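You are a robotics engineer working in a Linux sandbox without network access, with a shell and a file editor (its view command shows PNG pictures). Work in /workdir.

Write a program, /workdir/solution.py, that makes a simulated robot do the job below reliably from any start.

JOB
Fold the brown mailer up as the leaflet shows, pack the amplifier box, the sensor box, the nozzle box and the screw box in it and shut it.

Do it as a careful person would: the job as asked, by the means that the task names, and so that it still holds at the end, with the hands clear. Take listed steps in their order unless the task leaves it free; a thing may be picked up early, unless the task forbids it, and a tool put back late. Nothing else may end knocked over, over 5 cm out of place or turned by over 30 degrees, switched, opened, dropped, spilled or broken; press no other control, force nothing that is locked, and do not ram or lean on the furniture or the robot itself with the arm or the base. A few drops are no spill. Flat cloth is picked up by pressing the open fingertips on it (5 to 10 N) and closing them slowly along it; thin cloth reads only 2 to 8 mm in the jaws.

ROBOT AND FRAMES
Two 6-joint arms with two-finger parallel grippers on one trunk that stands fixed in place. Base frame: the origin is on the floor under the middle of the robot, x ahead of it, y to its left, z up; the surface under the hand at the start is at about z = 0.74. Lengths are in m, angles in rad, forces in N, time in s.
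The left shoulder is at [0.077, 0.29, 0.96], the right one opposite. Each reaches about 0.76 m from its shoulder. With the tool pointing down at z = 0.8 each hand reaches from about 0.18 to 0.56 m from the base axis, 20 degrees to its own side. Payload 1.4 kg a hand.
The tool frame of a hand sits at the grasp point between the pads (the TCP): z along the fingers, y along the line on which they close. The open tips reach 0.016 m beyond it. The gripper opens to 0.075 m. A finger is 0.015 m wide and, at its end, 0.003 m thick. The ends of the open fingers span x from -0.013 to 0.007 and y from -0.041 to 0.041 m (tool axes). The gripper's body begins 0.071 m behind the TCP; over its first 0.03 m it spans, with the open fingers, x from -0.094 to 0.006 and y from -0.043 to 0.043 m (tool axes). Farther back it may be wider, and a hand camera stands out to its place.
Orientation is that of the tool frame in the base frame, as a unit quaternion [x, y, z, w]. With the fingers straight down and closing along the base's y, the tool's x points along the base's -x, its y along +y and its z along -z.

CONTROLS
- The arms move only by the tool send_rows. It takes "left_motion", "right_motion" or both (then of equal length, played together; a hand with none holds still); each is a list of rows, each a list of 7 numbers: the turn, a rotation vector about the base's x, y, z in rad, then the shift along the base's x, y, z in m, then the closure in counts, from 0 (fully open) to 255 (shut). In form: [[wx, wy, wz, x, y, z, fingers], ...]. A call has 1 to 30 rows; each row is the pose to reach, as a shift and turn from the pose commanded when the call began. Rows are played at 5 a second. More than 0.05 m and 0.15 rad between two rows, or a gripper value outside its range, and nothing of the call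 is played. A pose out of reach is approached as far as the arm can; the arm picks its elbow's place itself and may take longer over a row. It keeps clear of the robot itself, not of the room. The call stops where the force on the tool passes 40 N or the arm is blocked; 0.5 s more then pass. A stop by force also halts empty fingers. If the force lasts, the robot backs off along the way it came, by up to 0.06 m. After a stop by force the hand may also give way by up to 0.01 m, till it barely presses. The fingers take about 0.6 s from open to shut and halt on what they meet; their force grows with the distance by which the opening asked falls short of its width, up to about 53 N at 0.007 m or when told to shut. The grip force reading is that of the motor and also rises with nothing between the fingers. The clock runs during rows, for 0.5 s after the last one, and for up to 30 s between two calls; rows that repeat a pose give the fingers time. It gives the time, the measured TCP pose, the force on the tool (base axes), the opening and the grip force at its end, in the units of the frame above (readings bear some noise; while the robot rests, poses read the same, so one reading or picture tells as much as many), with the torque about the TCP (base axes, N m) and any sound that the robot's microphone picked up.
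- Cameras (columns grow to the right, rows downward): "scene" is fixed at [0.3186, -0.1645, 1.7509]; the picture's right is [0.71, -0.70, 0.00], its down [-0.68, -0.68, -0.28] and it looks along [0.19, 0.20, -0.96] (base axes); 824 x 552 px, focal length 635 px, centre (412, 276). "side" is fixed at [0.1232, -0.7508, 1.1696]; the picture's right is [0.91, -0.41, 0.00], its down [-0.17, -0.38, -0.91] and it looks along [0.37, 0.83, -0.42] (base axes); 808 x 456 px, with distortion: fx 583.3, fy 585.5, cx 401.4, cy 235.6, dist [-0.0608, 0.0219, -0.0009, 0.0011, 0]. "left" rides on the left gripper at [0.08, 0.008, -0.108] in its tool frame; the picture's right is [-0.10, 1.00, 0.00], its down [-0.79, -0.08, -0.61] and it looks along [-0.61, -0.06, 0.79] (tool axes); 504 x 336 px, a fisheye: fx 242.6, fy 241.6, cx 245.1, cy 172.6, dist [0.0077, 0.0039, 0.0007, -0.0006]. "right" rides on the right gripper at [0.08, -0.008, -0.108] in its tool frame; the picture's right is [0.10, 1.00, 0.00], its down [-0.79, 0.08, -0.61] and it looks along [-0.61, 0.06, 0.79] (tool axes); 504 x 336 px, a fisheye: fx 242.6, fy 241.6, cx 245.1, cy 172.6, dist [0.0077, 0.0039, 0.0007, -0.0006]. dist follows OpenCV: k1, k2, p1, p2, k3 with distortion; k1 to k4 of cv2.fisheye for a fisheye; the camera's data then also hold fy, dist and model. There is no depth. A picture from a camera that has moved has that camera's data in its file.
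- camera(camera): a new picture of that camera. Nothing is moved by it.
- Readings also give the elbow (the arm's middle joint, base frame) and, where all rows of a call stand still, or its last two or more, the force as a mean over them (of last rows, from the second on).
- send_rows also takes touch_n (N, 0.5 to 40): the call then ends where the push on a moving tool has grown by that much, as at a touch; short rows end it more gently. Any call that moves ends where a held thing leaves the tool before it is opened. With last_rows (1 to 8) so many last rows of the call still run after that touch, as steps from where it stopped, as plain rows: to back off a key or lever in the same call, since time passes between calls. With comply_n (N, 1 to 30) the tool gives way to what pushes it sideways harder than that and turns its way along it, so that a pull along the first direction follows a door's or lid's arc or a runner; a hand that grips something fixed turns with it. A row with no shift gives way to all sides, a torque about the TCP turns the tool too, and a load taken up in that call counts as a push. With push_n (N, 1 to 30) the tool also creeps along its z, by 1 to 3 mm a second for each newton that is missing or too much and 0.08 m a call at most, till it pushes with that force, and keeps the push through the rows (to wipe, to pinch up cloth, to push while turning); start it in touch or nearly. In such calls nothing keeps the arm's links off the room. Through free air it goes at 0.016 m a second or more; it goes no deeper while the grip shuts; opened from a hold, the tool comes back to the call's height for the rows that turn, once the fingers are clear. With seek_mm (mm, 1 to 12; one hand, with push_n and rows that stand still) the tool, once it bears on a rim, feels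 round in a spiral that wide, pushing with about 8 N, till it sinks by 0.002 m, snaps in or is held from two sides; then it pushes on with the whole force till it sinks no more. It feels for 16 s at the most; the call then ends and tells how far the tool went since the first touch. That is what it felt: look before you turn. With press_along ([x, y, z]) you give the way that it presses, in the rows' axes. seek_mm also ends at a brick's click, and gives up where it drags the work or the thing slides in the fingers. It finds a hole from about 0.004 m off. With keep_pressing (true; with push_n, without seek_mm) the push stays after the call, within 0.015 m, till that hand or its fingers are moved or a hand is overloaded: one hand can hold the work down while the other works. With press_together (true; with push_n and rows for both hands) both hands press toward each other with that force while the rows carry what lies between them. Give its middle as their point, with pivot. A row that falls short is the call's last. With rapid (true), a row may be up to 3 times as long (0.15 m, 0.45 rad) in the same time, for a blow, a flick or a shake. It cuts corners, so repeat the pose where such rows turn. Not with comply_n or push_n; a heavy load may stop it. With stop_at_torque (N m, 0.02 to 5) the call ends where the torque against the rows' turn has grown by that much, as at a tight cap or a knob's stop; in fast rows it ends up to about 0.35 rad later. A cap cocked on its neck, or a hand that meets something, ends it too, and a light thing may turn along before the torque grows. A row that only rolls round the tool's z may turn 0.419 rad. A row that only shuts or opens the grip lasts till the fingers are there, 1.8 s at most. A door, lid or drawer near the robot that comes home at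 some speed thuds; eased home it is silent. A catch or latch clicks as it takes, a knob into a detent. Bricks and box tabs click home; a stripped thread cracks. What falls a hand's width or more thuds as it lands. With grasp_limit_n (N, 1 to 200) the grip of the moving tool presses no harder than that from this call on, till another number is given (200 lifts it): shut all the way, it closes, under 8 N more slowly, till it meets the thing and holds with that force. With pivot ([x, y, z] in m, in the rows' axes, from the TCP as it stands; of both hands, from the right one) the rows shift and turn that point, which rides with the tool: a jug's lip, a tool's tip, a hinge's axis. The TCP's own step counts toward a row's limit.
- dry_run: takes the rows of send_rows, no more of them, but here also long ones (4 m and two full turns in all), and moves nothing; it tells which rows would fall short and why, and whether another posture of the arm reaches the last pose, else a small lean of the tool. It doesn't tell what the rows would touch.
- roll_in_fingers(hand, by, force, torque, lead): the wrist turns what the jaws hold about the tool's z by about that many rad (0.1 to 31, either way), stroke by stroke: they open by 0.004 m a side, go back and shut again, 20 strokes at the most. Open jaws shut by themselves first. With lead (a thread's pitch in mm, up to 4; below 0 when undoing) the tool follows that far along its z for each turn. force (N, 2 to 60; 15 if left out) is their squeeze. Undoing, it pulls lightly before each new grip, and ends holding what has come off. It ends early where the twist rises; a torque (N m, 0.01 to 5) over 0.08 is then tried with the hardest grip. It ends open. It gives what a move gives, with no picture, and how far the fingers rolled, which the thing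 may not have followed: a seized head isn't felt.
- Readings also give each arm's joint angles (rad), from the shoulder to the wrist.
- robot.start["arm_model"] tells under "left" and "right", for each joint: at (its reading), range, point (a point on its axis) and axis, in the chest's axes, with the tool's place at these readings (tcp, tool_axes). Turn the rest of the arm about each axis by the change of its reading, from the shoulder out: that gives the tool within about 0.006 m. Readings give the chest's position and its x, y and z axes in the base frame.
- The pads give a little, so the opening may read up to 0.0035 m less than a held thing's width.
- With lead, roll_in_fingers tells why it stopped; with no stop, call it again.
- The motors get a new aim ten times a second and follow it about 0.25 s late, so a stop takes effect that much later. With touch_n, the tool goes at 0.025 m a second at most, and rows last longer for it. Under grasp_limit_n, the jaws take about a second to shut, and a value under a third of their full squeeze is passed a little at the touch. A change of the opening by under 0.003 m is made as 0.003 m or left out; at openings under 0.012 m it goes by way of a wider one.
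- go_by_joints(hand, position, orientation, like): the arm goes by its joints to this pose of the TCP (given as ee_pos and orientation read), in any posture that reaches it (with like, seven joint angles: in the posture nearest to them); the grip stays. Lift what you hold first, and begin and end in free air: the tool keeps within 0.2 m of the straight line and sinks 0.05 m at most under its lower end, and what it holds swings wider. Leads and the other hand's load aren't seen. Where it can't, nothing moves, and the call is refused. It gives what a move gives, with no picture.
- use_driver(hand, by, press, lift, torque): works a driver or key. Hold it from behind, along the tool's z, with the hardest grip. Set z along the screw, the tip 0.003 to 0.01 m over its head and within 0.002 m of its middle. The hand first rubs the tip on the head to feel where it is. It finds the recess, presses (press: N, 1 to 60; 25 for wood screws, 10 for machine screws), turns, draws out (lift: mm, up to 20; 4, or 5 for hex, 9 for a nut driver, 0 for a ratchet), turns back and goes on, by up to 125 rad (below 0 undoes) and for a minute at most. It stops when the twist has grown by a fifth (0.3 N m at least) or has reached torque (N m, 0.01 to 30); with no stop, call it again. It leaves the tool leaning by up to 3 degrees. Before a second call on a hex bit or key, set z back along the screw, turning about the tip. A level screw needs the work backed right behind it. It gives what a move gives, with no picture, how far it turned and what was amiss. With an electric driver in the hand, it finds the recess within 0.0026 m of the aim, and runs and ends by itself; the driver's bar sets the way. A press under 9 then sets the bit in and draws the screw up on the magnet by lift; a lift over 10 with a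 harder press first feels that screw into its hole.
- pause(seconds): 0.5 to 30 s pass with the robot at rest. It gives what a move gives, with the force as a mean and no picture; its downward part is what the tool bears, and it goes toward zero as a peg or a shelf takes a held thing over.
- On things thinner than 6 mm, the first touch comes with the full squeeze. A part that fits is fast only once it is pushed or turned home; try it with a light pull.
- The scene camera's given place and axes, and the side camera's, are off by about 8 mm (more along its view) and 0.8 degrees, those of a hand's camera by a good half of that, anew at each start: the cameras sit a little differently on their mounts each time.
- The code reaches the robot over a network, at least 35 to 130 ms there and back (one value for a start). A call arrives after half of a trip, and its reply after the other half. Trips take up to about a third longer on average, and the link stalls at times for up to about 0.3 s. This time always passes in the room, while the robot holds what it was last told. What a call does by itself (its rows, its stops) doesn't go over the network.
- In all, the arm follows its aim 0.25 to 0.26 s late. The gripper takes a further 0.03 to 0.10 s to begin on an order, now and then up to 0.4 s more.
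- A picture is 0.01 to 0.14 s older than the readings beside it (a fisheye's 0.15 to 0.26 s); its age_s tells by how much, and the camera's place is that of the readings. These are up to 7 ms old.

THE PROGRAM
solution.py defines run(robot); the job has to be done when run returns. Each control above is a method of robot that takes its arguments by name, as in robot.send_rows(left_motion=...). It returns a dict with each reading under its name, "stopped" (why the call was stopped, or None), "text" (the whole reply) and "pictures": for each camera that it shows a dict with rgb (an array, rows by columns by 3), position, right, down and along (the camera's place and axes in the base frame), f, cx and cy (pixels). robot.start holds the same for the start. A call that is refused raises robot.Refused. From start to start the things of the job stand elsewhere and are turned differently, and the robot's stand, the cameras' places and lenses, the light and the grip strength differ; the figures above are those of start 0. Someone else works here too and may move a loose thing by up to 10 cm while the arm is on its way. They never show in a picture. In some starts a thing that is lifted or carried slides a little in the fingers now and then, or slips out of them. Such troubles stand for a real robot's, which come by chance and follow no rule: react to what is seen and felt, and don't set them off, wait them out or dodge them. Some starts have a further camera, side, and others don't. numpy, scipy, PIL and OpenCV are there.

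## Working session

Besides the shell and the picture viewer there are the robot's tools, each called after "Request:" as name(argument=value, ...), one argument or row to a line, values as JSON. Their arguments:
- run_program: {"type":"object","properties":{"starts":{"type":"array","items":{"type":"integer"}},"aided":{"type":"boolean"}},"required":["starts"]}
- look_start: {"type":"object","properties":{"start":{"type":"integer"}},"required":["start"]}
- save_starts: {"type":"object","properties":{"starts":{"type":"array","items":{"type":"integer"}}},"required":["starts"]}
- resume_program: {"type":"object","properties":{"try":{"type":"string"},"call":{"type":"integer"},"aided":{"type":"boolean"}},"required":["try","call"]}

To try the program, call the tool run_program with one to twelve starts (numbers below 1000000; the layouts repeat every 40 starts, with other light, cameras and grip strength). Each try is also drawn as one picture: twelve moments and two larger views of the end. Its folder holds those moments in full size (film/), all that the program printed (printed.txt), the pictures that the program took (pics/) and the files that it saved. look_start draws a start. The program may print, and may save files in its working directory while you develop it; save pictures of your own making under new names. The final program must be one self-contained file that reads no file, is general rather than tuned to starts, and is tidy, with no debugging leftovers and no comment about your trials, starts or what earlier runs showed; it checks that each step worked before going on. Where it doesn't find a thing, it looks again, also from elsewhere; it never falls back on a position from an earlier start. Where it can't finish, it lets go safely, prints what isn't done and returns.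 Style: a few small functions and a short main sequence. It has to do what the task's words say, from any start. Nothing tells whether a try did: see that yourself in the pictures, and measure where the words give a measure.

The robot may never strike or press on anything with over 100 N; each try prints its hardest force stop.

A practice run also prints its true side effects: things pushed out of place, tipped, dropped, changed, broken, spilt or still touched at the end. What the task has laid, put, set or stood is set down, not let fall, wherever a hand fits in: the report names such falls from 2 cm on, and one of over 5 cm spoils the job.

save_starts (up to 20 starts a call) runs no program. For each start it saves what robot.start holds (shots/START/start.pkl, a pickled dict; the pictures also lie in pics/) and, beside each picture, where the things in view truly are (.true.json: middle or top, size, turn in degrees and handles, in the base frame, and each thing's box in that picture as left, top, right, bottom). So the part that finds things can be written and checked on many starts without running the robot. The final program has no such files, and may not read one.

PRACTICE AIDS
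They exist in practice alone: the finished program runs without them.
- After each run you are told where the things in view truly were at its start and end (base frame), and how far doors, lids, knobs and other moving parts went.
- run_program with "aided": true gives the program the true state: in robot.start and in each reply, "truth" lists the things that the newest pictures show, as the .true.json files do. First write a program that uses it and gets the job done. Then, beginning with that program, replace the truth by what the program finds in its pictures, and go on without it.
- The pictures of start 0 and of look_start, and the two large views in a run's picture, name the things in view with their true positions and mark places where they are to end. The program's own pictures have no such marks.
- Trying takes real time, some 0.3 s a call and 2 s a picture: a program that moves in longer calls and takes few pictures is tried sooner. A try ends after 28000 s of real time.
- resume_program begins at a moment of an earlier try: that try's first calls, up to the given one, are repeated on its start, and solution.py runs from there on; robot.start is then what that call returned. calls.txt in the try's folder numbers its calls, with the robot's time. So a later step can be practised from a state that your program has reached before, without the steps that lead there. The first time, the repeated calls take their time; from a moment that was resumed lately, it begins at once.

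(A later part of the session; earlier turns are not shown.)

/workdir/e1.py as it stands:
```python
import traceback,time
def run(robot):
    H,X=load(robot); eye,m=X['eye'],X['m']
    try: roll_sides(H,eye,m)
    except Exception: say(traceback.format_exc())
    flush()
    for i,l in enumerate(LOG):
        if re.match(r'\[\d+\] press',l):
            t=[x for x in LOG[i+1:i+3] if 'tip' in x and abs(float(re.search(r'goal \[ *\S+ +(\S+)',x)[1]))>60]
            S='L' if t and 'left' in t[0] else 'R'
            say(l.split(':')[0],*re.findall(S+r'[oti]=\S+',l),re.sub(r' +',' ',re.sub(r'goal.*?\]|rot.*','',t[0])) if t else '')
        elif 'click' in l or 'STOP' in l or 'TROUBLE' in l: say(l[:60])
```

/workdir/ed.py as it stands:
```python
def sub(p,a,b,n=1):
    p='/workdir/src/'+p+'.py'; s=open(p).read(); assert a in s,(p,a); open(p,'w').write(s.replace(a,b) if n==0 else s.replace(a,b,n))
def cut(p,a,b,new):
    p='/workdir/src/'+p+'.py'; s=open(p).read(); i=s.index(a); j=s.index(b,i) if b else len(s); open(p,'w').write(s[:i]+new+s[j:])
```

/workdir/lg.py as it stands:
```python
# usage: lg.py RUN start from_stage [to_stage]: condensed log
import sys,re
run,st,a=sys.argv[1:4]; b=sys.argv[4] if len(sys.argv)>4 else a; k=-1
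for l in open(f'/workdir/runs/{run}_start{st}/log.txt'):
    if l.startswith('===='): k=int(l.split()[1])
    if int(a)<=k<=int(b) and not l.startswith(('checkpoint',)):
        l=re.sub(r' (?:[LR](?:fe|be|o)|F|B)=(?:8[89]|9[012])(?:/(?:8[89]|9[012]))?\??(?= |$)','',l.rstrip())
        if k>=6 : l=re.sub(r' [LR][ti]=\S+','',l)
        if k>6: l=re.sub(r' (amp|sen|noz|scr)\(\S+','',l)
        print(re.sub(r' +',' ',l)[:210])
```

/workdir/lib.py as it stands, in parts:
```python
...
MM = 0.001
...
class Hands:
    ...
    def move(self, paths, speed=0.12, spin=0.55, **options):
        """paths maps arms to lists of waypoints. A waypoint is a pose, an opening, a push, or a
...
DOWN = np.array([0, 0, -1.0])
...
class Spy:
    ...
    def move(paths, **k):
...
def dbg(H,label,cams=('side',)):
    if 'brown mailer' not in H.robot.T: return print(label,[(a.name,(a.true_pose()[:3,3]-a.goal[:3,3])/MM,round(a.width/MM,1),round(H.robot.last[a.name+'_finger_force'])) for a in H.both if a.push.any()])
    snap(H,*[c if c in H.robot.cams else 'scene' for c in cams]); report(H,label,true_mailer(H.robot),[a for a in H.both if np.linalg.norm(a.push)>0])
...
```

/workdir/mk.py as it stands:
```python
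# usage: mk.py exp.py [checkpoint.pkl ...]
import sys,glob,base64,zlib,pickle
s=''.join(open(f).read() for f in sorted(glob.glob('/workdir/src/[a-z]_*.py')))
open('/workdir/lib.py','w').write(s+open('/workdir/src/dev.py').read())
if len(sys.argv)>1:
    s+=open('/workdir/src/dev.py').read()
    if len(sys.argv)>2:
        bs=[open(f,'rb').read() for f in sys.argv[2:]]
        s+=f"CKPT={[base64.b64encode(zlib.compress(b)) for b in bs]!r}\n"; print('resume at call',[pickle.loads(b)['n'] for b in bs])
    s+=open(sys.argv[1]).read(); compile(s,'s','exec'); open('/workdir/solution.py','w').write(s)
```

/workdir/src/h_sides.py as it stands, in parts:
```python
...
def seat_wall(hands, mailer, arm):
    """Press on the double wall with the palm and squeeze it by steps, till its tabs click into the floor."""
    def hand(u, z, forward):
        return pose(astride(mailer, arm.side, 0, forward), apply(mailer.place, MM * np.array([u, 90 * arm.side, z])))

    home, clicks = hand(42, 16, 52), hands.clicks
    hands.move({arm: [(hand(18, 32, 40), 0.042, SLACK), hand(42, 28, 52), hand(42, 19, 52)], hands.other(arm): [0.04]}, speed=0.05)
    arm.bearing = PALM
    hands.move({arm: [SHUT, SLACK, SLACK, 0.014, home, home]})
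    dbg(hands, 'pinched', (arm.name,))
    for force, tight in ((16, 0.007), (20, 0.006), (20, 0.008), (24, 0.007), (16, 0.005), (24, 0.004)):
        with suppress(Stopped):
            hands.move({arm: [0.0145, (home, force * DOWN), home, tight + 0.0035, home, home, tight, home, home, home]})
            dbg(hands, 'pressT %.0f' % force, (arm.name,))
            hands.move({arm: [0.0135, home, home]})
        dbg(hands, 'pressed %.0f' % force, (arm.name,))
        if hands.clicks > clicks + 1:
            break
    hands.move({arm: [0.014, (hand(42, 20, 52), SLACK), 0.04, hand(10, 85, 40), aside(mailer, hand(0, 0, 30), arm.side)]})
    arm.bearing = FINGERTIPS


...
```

Request:
resume_program(
  try="102_start2",
  call=255,
  aided=true,
)

```text
start 2: the program ran to its end; ended at 828 s after 76 calls; force stops 0; side effects: none; picture: runs/107_start2/film.png
truly, at the start (base frame, m): brown mailer middle [0.478, -0.105, 0.741], turned -112.0 degrees; amplifier box middle [0.376, 0.179, 0.749], turned -30.0 degrees; brown mailer inside top [0.482, -0.106, 0.743], turned -112.0 degrees; sensor box middle [0.502, 0.184, 0.749], turned -179.0 degrees; nozzle box middle [0.515, -0.444, 0.749], turned 46.0 degrees; screw box middle [0.642, -0.398, 0.749], turned -166.0 degrees; brown mailer right inner wall middle [0.407, -0.277, 0.741], turned to 0.0 degrees (shut 90.0, open 0.0); brown mailer right front ear middle [0.36, -0.179, 0.741], turned to -0.0 degrees (shut 90.0, open 0.0); brown mailer right wall top middle [0.419, -0.248, 0.741], turned to 0.0 degrees (shut 90.0, open 0.0); brown mailer left front ear middle [0.446, 0.031, 0.741], turned to -0.0 degrees (shut 90.0, open 0.0); brown mailer right outer wall middle [0.432, -0.218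, 0.741], turned to -0.0 degrees (shut 90.0, open 0.0); brown mailer front wall middle [0.402, -0.073, 0.741], turned to 0.0 degrees (shut 90.0, open 0.0); brown mailer right back ear middle [0.51, -0.241, 0.741], turned to 0.0 degrees (shut 90.0, open 0.0); brown mailer left outer wall middle [0.525, 0.008, 0.741], turned to -0.0 degrees (shut 90.0, open 0.0); brown mailer left wall top middle [0.538, 0.038, 0.741], turned to 0.0 degrees (shut 90.0, open 0.0); brown mailer left inner wall middle [0.55, 0.068, 0.741], turned to 0.0 degrees (shut 90.0, open 0.0)
truly, at the end (base frame, m): brown mailer middle [0.41, -0.002, 0.741], turned -92.0 degrees; amplifier box middle [0.635, 0.262, 0.749], turned -1.0 degrees; brown mailer inside top [0.414, -0.002, 0.743], turned -92.0 degrees; sensor box middle [0.634, 0.185, 0.749], turned -90.0 degrees; nozzle box middle [0.515, -0.444, 0.749], turned 46.0 degrees; screw box middle [0.591, -0.372, 0.749], turned -142.0 degrees; spare lead coupler middle [0.288, 0.698, 0.807], turned 0.0 degrees
truly, parts that move: brown mailer right inner wall turns from 90 (shut) to 0 (open) degrees: 0 at the start, 0 to 110.1 on the way, 89.8 at the end; brown mailer right front ear turns from 90 (shut) to 0 (open) degrees: -0 at the start, -0 to 90.8 on the way, 89.5 at the end; brown mailer right wall top turns from 90 (shut) to 0 (open) degrees: 0 at the start, 0 to 96.5 on the way, 89.5 at the end; brown mailer left front ear turns from 90 (shut) to 0 (open) degrees: -0 at the start, -0 to 91.9 on the way, 89.5 at the end; brown mailer right outer wall turns from 90 (shut) to 0 (open) degrees: -0 at the start, -0 to 90.5 on the way, 89.5 at the end; brown mailer front wall turns from 90 (shut) to 0 (open) degrees: 0 at the start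, 0 to 92.5 on the way, 89.4 at the end; brown mailer right back ear turns from 90 (shut) to 0 (open) degrees: 0 at the start, 0 to 90.8 on the way, 89.5 at the end; brown mailer left outer wall turns from 90 (shut) to 0 (open) degrees: -0 at the start, -0 to 90.3 on the way, 89.5 at the end
[281] pressT 16 Ri=109.9 Rt=70.1 Ro=90.3  right tip [ 39.4 -91. 14.6] F [ 0.4 -0.5 17.3] w 8.8 g 28.6 
[283] pressed 16 Ri=109.0 Rt=69.6 Ro=89.8  right tip [ 39.5 -89.5 14.6] F [ 1. 0.3 16.1] w 13.6 g 0.1 
[285] pressT 20 Ri=109.3 Rt=70.8 Ro=90.3  right tip [ 37.9 -93.9 12.1] F [ 0.2 -0.1 20.7] w 8.8 g 31.2 
[287] pressed 20 Ri=108.0 Rt=69.9 Ro=89.7  right tip [ 38.1 -92.7 12.4] F [ 0.5 1.1 19.4] w 13.6 g 0.1 
[289] pressT 20 Ri=110.1 Rt=68.6 Ro=90.5  right tip [ 38.8 -92.8 13.2] F [-0.1 -0.4 20.9] w 9.5 g 28.9 
[291] pressed 20 Ri=109.3 Rt=69.5 Ro=89.8  right tip [ 39. -89.9 13.8] F [-0.4 -0.6 19.8] w 13.3 g 0.1 
[293] pressT 24 Ri=107.9 Rt=72.2 Ro=90.3  right tip [ 37.1 -94.1 11. ] F [-0.8 -0.6 24.9] w 8.8 g 30.1 
[295] pressed 24 Ri=108.6 Rt=69.7 Ro=89.8  right tip [ 37.6 -92.5 11.5] F [-0.4 -0.2 24.8] w 13.9 g 0.2 
[297] pressT 16 Ri=109.8 Rt=70.3 Ro=90.3  right tip [ 40.9 -91.7 14.9] F [-2.9 -2.5 20.1] w 8.8 g 30.8 
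[299] pressed 16 Ri=108.8 Rt=69.1 Ro=90.3  right tip [ 40.9 -90.1 14.8] F [-3.2 -2.2 19.5] w 13.9 g 1.1 
[301] pressT 24 Ri=106.3 Rt=73.9 Ro=90.4  right tip [ 37.3 -93.4 9. ] F [-3.1 -3.5 26.3] w 8.5 g 41.7 
  TXT 302 ['heard: click, click']
[303] pressed 24 Ri=89.7 Rt=90.5 Ro=89.6  right tip [ 38. -92.1 9.3] F [-2. -1.3 24.3] w 13.6 g 0.1 
  TXT 324 ['heard: click, click']
[325] pressT 16 Lo=90.3 Lt=91.5 Li=89.0  left tip [39. 90.5 13.4] F [-0. 0.6 17. ] w 8.8 g 34.3 
[327] pressed 16 Lo=89.5 Lt=91.2 Li=88.1  left tip [39.4 89.5 13.3] F [-1. 0.6 16.7] w 13.9 g 0.2
```

```bash
cd /workdir; python3 - <<'E'
from ed import *
cut('h_sides','    for force, tight in ((16','        dbg(hands, \'pressed %.0f','''    for tight, force in ((0.0095, 22), (0.0085, 22), (0.0075, 22), (0.009, 27), (0.008, 27), (0.007, 27)):
        with suppress(Stopped):
            hands.move({arm: [(home, 4 * DOWN), 0.0145, home, tight, home, home]})
            dbg(hands, 'pressL %.1f' % (tight/MM), (arm.name,))
            hands.move({arm: [force * DOWN, *[home] * 5]})
            dbg(hands, 'pressT %.0f' % force, (arm.name,))
            hands.move({arm: [0.0135, home, home]})
''')
E
python3 mk.py e1.py runs/102_start2/ck_5.pkl
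```

```text
resume at call [255]
```

Request:
resume_program(
  try="102_start2",
  call=255,
  aided=true,
)

```text
start 2: the program ran to its end; ended at 862 s after 87 calls; force stops 1, the hardest at 40 N; side effects: none; picture: runs/108_start2/film.png
truly, at the start (base frame, m): brown mailer middle [0.478, -0.105, 0.741], turned -112.0 degrees; amplifier box middle [0.376, 0.179, 0.749], turned -30.0 degrees; brown mailer inside top [0.482, -0.106, 0.743], turned -112.0 degrees; sensor box middle [0.502, 0.184, 0.749], turned -179.0 degrees; nozzle box middle [0.515, -0.444, 0.749], turned 46.0 degrees; screw box middle [0.642, -0.398, 0.749], turned -166.0 degrees; brown mailer right inner wall middle [0.407, -0.277, 0.741], turned to 0.0 degrees (shut 90.0, open 0.0); brown mailer right front ear middle [0.36, -0.179, 0.741], turned to -0.0 degrees (shut 90.0, open 0.0); brown mailer right wall top middle [0.419, -0.248, 0.741], turned to 0.0 degrees (shut 90.0, open 0.0); brown mailer left front ear middle [0.446, 0.031, 0.741], turned to -0.0 degrees (shut 90.0, open 0.0); brown mailer right outer wall middle [0.432, -0.218, 0.741], turned to -0.0 degrees (shut 90.0, open 0.0); brown mailer front wall middle [0.402, -0.073, 0.741], turned to 0.0 degrees (shut 90.0, open 0.0); brown mailer right back ear middle [0.51, -0.241, 0.741], turned to 0.0 degrees (shut 90.0, open 0.0); brown mailer left outer wall middle [0.525, 0.008, 0.741], turned to -0.0 degrees (shut 90.0, open 0.0); brown mailer left wall top middle [0.538, 0.038, 0.741], turned to 0.0 degrees (shut 90.0, open 0.0); brown mailer left inner wall middle [0.55, 0.068, 0.741], turned to 0.0 degrees (shut 90.0, open 0.0)
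truly, at the end (base frame, m): brown mailer middle [0.408, -0.003, 0.741], turned -92.0 degrees; amplifier box middle [0.635, 0.262, 0.749], turned -1.0 degrees; brown mailer inside top [0.412, -0.004, 0.743], turned -92.0 degrees; sensor box middle [0.634, 0.185, 0.749], turned -90.0 degrees; nozzle box middle [0.515, -0.444, 0.749], turned 46.0 degrees; screw box middle [0.591, -0.372, 0.749], turned -142.0 degrees; spare lead coupler middle [0.288, 0.698, 0.807], turned 0.0 degrees
truly, parts that move: brown mailer right inner wall turns from 90 (shut) to 0 (open) degrees: 0 at the start, 0 to 110.2 on the way, 90.2 at the end; brown mailer right front ear turns from 90 (shut) to 0 (open) degrees: -0 at the start, -0 to 90.8 on the way, 89.5 at the end; brown mailer right wall top turns from 90 (shut) to 0 (open) degrees: 0 at the start, 0 to 97.9 on the way, 89.1 at the end; brown mailer left front ear turns from 90 (shut) to 0 (open) degrees: -0 at the start, -0 to 91.9 on the way, 89.5 at the end; brown mailer right outer wall turns from 90 (shut) to 0 (open) degrees: -0 at the start, -0 to 90.4 on the way, 89.5 at the end; brown mailer front wall turns from 90 (shut) to 0 (open) degrees: 0 at the start, 0 to 92.5 on the way, 90.4 at the end; brown mailer right back ear turns from 90 (shut) to 0 (open) degrees: 0 at the start, 0 to 90.8 on the way, 89.5 at the end; brown mailer left outer wall turns from 90 (shut) to 0 (open) degrees: -0 at the start, -0 to 89.7 on the way, 89.5 at the end
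[281] pressL 9.5 Ri=109.8 Rt=68.9 Ro=90.2  right tip [ 41.8 -90.4 17. ] F [-1.5 -1. 7.3] w 9.9 g 4.9 
[283] pressT 22 Ri=109.6 Rt=69.3 Ro=90.0  right tip [ 36.3 -92.5 11. ] F [-0.6 -1. 25.4] w 9.9 g 5.2 
[285] pressed 22 Ri=109.3 Rt=69.5 Ro=89.8  right tip [ 36.6 -90.8 11.4] F [-0.4 -0.1 24.4] w 13.9 g 0.1 
[287] pressL 8.5 Ri=110.2 Rt=68.6 Ro=90.4  right tip [ 40.7 -90.9 17.4] F [-5.1 -3.8 11.3] w 9.9 g 10.0 
  TXT 288 ['heard: click, click']
[289] pressT 22 Ri=96.9 Rt=83.5 Ro=90.0  right tip [ 36.3 -95.2 10.6] F [-0.1 0.2 21.7] w 9.2 g 6.8 
[291] pressed 22 Ri=90.0 Rt=90.5 Ro=89.5  right tip [ 36.1 -93.6 9.9] F [ 0.7 1.1 20.5] w 13.3 g 0.0 
  STOP 310 send_rows stopped in row 1 (right hand): the forc
TROUBLE <function roll_side at 0x7f3c89a258a0> Stopped('stop
  STOP 330 send_rows stopped in row 6 (left hand): the held 
  TXT 330 ['heard: click, click']
[332] pressL 9.5 Lo=89.7 Lt=80.5 Li=99.9  left tip [41.6 89.3 16.2] F [-1.3 1.2 5.4] w 9.5 g 1.2 
[334] pressT 22 Lo=89.7 Lt=90.7 Li=89.8  left tip [36.1 92.7 9.6] F [-1.1 0.7 25.3] w 9.5 g 0.9 
[336] pressed 22 Lo=89.5 Lt=90.7 Li=88.6  left tip [36.8 90.9 10.1] F [-1.1 -0.8 24.9] w 13.6 g 0.0
```

```bash
cd /workdir; sed -n '/\[291\]/,/\[332\]/p' runs/108_start2/log.txt | cut -c1-230; sed -n '/^30[5-9]\|^31[01]/p' runs/108_start2/calls.txt | cut -c1-250; grep -l "STOP.*row 1 " runs/10[12]_start*/log.txt; grep -h "STOP.*row 1 " runs/10[12]_start*/log.txt | cut -c1-100
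```

```text
[291] pressed 22: Ri=90.0 Rfe=90 Rt=90.5 Lfe=92 Ro=89.5 F=90.5 Rbe=90 B=90.1 lid=-24? Lbe=88 flap=-2? | ([0.41, -0.004, 0.741], -1.0, 0)
      left tip [-2.9 22.8  2.5] goal [-1.2 25.8  4. ] F [-1.   3.5 19.1] w 40.5 g 1.1 rot 0.6
      right tip [ 36.1 -93.6   9.9] goal [ 41.3 -88.   16. ] F [ 0.7  1.1 20.5] w 13.3 g 0.0 rot 1.1
[295] SEE q0.99 [410.9  -6.2] -1.1 err [ 0.9 -2.2] -0.1 F=90/90? B=90/90? lid=-22/-24? Lfe=90/92? Rfe=90/90? Lbe=90/88? Rbe=90/90? Ro=90/90? Rt=90/89? Ri=90/90?
[304] lifted: Ri=90 Rfe=90 Rt=89 Lfe=92? Ro=90 F=90 Rbe=90 Lo=14 Lt=5 Li=17 B=90 lid=-24? Lbe=88? flap=-2? | ([0.41, -0.004, 0.741], -1.0, 0)
      right tip [ -4.  -26.6   1.9] goal [  0.9 -26.2   4. ] F [-1.8 -6.4 20.7] w 40.1 g 0.0 rot 0.3
[308] tucked: Ri=90 Rfe=90 Rt=89? Lfe=89 Ro=90 F=90 Rbe=90 Lo=89 Lt=94 Li=68 B=90? lid=-24? Lbe=89 flap=-2? | ([0.41, -0.003, 0.741], -1.0, 0)
      left tip [-7.7 99.1 29.8] goal [ 1.  86.6 40. ] F [ 1.4 -2.7  1.9] w 42.2 g 1.5 rot 2.7
      right tip [ -4.  -27.2   1.8] goal [  0.9 -27.2   4. ] F [-2.  -3.1 19.7] w 40.1 g 0.1 rot 0.3
  STOP 310 send_rows stopped in row 1 (right hand): the force on the tool passed its limit at 40
TROUBLE <function roll_side at 0x7f3c89a258a0> Stopped('stopped in row 1 (right hand): the force on the tool passed its limit at 40 N (the readings are from after the stop); the commanded pose is n
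[311] trouble: Ri=90 Rfe=90? Rt=89? Lfe=89 Ro=90 F=90 Rbe=90 Lo=89 Lt=90 Li=65 B=90 lid=-24? Lbe=89 flap=-2? | ([0.41, -0.004, 0.742], -2.0, 0)
      right tip [  0.1 -22.4   6.9] goal [  1.3 -26.1   4. ] F [ 0.2  0.1 -0.3] w 40.1 g 0.1 rot 1.4
[319] SEE q0.99 [409.4  -6.2] -1.1 err [ 0.4 -2.2] -0.1 F=90/90? B=91/90? lid=-24/-24? Lfe=90/89? Rfe=90/90? Lbe=89/88? Rbe=90/90? Lo=51/53? Ro=90/90? Lt=46/55? Rt=90/89? Li=20/36? Ri=90/90?
[326] tucked: Ri=90 Rfe=90 Rt=89? Lfe=89 Ro=90 F=90? Rbe=90 Lo=89 Lt=79 Li=90 B=90 lid=-24? Lbe=89 flap=-2? | ([0.41, -0.003, 0.741], -1.0, 0)
      left tip [-15.8 101.3  24.2] goal [-0.5 86.6 40. ] F [-3.4  0.4  2.9] w 42.5 g 1.3 rot 4.2
      right tip [ -1.8 -28.9   1.8] goal [ -0.6 -27.2   4. ] F [-1.1 -3.6 20. ] w 40.1 g 0.5 rot 0.4
[329] pinched: Ri=90 Rfe=90 Rt=89? Lfe=90 Ro=90 F=90? Rbe=90 Lo=90 Lt=70 Li=104 B=90 lid=-24? Lbe=90 flap=-2? | ([0.41, -0.003, 0.741], -1.0, 0)
      right tip [ -1.5 -28.7   1.8] goal [ -0.6 -27.2   4. ] F [-0.  -4.3 20. ] w 40.1 g 0.2 rot 0.5
  STOP 330 send_rows stopped in row 6 (left hand): the held thing left the tool; the commanded p
  TXT 330 ['heard: click, click']
[332] pressL 9.5: Ri=90.1 Rfe=90 Rt=89.2? Lfe=90 Ro=89.5 F=90.5? Rbe=90 Lo=89.7 Lt=80.5 Li=99.9 B=90.1 lid=-24? Lbe=90 flap=-2? | ([0.41, -0.003, 0.741], -1.0, 0)
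305 783.6 s send_rows
306 788.8 s send_rows
307 791.0 s send_rows
308 791.1 s camera
309 793.2 s send_rows
310 794.2 s send_rows
311 794.3 s camera
runs/101_start11/log.txt
runs/101_start13/log.txt
runs/101_start2/log.txt
runs/102_start16/log.txt
runs/102_start17/log.txt
runs/102_start2/log.txt
runs/102_start20/log.txt
runs/102_start3/log.txt
  STOP 290 send_rows stopped in row 1 (left hand): the force on the tool passed its limit at 40 
  STOP 445 send_rows stopped in row 1 (left hand): the force on the tool passed its limit at 40 
  STOP 344 send_rows stopped in row 1 (right hand): the force on the tool passed its limit at 45
  STOP 290 send_rows stopped in row 1 (right hand): the force on the tool passed its limit at 41
  STOP 325 send_rows stopped in row 1 (left hand): the force on the tool passed its limit at 40 
  STOP 307 send_rows stopped in row 1 (right hand): the force on the tool passed its limit at 42
  STOP 321 send_rows stopped in row 1 (right hand): the force on the tool passed its limit at 46
  STOP 356 send_rows stopped in row 1 (right hand): the force on the tool passed its limit at 43
  STOP 303 send_rows stopped in row 1 (right hand): the force on the tool passed its limit at 40
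  STOP 299 send_rows stopped in row 1 (right hand): the force on the tool passed its limit at 41
```

```bash
cd /workdir; python3 lg.py 102 17 7 | grep -v keep | cut -c1-190 | head -50; for s in 10 3 19 20 21 11 13; do python3 lg.py 102 $s 7 | grep -A2 -E "\] flat" | grep -E "flat|g [0-9]" | awk '{printf "%s | ", $0} END{print ""}' | sed 's/goal \[[^]]*\]//g; s/F \[[^]]*\]//g; s/([^)]*)//g' | cut -c1-420; done; sed -n '/^def carry/,/^$/p;/^def lid_and_front_hand/,/^$/p' src/g_fold.py
```

```text
==== 7 turn_wings_in t 1090 real 2326
[443] wrenched: flap=-2 lid=-23 Rw=110 | ([0.437, -0.001, 0.745], 9.0, 3)
 left tip [-59.4 52.9 35.5] goal [-72.2 44.2 47. ] F [ 1.5 -0.4 13.1] w 2.6 g 60.1 rot 5.5
 STOP 446 send_rows stopped in row 13 (right hand): the held thing left the tool; the commanded
[448] flat: flap=-2? lid=-23? Rw=18 | ([0.443, 0.014, 0.743], 16.0, 1)
 left tip [-58.6 53.5 36.2] goal [-76.2 39.9 47. ] F [ 1.5 1.6 13.9] w 2.7 g 59.6 rot 6.8
 right tip [ 47. -104.8 110.5] goal [ 28.8 -76.1 111.8] F [-3.2 -8.7 1.2] w 4.1 g 7.8 rot 5.6
[454] SEE q0.98 [423.9 -1. ] 9.9 err [-3.1 -1. ] -0.1 lid=-21/-21? Rw=47/46?
[460] wrenched: flap=-2 lid=-22 Rw=46 | ([0.424, 0.0, 0.741], 11.0, 0)
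 left tip [-56.1 53.5 40.2] goal [-53.4 48.1 47. ] F [-0. 2. 15.2] w 2.6 g 60.6 rot 1.6
[464] flat: flap=-2 lid=3 Rw=46 | ([0.425, 0.001, 0.742], 11.0, 0)
 left tip [-56.7 52.8 40.2] goal [-54.5 47.3 47. ] F [-0.1 2.4 13.5] w 2.6 g 60.5 rot 2.0
 right tip [ 67.6 -39.4 118.5] goal [ 65.4 -53.1 111.8] F [-12.3 1.8 -0.3] w 3.7 g 0.0 rot 3.0
[468] SEE q0.95 [422.4 -1.2] 10.5 err [-1.6 -0.2] 0.5 B=96/91? Rw=90/46?
[475] wrenched: flap=-2? lid=-17 Lw=111 Rw=46? | ([0.424, -0.001, 0.742], 11.0, 0)
 right tip [-58.7 -49.3 42.1] goal [-56. -47.5 47. ] F [ 2.9 -1.8 13.4] w 2.4 g 60.4 rot 0.8
[479] flat: flap=-2 lid=3 Lw=57 Rw=46 | ([0.428, -0.007, 0.741], 8.0, 0)
 left tip [ 60.8 49.6 117.1] goal [ 60.8 59.5 111.8] F [-6.3 2.2 0.1] w 2.7 g 0.1 rot 2.5
 right tip [-58. -49.3 42.2] goal [-56.6 -43.9 47. ] F [ 1.6 -1.5 13.4] w 2.4 g 60.3 rot 1.9
[483] SEE q0.96 [424. -5.8] 9.2 err [-2. 0.2] 0.2 flap=11/-2? Lw=90/56? Rw=90/46?
[424] flat: Rw=172 lid=-15 flap=-2 |  |  left tip [-55.2 53.2 43.5]   w 2.5 g 52.3 rot 2.2 |  right tip [ 69.6 -71.3 121.6]   w 3.2 g 41.7 rot 2.2 | [438] flat: Rw=90 lid=-15 Lw=172 flap=-2 |  |  left tip [ 69.2 75.1 120.7]   w 3.2 g 47.4 rot 2.2 |  right tip [-56.8 -45.7 43.3]   w 2.5 g 51.9 rot 1.5 | 
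[448] flat: Rw=172 lid=-15 flap=-1 |  |  left tip [-55.2 47.9 42.8]   w 2.5 g 51.8 rot 2.0 |  right tip [ 69.6 -75.7 117.1]   w 4.3 g 7.9 rot 2.2 | [462] flat: Rw=91 lid=-15 Lw=172 flap=-1 |  |  left tip [ 70. 72.7 117.9]   w 3.2 g 52.2 rot 2.2 |  right tip [-53.8 -51.4 43. ]   w 2.5 g 51.6 rot 2.1 | 
[385] flat: Rw=172 lid=-15 flap=-1 |  |  left tip [-54.1 50.6 43.9]   w 2.6 g 49.9 rot 2.0 |  right tip [ 68.6 -74.8 118.8]   w 3.3 g 42.0 rot 2.3 | [399] flat: Rw=91 lid=-15 Lw=172 flap=-1 |  |  left tip [ 67.7 74.2 121.2]   w 3.3 g 43.5 rot 2.0 |  right tip [-55.1 -50.2 41.3]   w 2.6 g 49.6 rot 2.2 | 
[467] flat: lid=-16 flap=-2 Rw=172 |  |  left tip [-55.8 49.9 41.6]   w 2.5 g 58.2 rot 2.4 |  right tip [ 69.8 -74.1 117.9]   w 4.1 g 9.9 rot 2.3 | [483] flat: Lw=172 lid=-15 flap=-2 Rw=97 |  |  left tip [ 69.4 73.1 119.3]   w 3.2 g 52.3 rot 2.3 |  right tip [-55.4 -50.4 43. ]   w 2.5 g 58.9 rot 2.1 | 
[376] flat: Rw=172 lid=-14 flap=-1 |  |  left tip [-52.9 52.6 42.6]   w 2.6 g 49.9 rot 2.1 |  right tip [ 68.1 -73.6 119.6]   w 3.5 g 44.1 rot 2.1 | [390] flat: Rw=90 Lw=172 lid=-16 flap=-1 |  |  left tip [ 69.8 76.8 120.5]   w 3.5 g 42.9 rot 2.3 |  right tip [-52.9 -48. 44.1]   w 2.6 g 49.7 rot 2.2 | 
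[420] flat: lid=-15 flap=-3 Rw=172 |  |  left tip [-54.2 51.7 41.7]   w 2.6 g 50.5 rot 2.4 |  right tip [ 71.8 -72.8 119.7]   w 3.4 g 41.0 rot 2.1 | [434] flat: Lw=172 lid=-17 flap=-3 Rw=91 |  |  left tip [ 72.5 75.7 120.7]   w 4.7 g 7.0 rot 2.4 |  right tip [-54.4 -50.4 42. ]   w 2.6 g 50.1 rot 2.4 | 
[450] flat: lid=-15 flap=-1 Rw=172 |  |  left tip [-55.1 50.2 42.2]   w 2.6 g 52.0 rot 2.1 |  right tip [ 68.1 -74.5 118.1]   w 3.3 g 49.2 rot 2.0 | [464] flat: Lw=172 lid=-15 flap=-1 Rw=88 |  |  left tip [ 69.3 73.3 120.7]   w 3.3 g 46.6 rot 2.0 |  right tip [-54.4 -50.1 43. ]   w 2.4 g 51.5 rot 1.9 | 
def lid_and_front_hand(hands, mailer):
    return (hands.left, hands.right) if mailer.place[1, 0] > 0 else (hands.right, hands.left)

def carry(hands, mailer, place, arm):
    """Lift the mailer by its tuck flap and set it down at this place."""
    def grip(share):
        shape = Mailer(between(mailer.place, place, share), mailer.angles)
        return shape.frame("flap") @ pose(turn([0, np.radians(87), 0]) @ attitude(-90 * arm.side, 67, -90 * arm.side),
                                          MM * np.array([243, 40 * arm.side, 1.5]))
```

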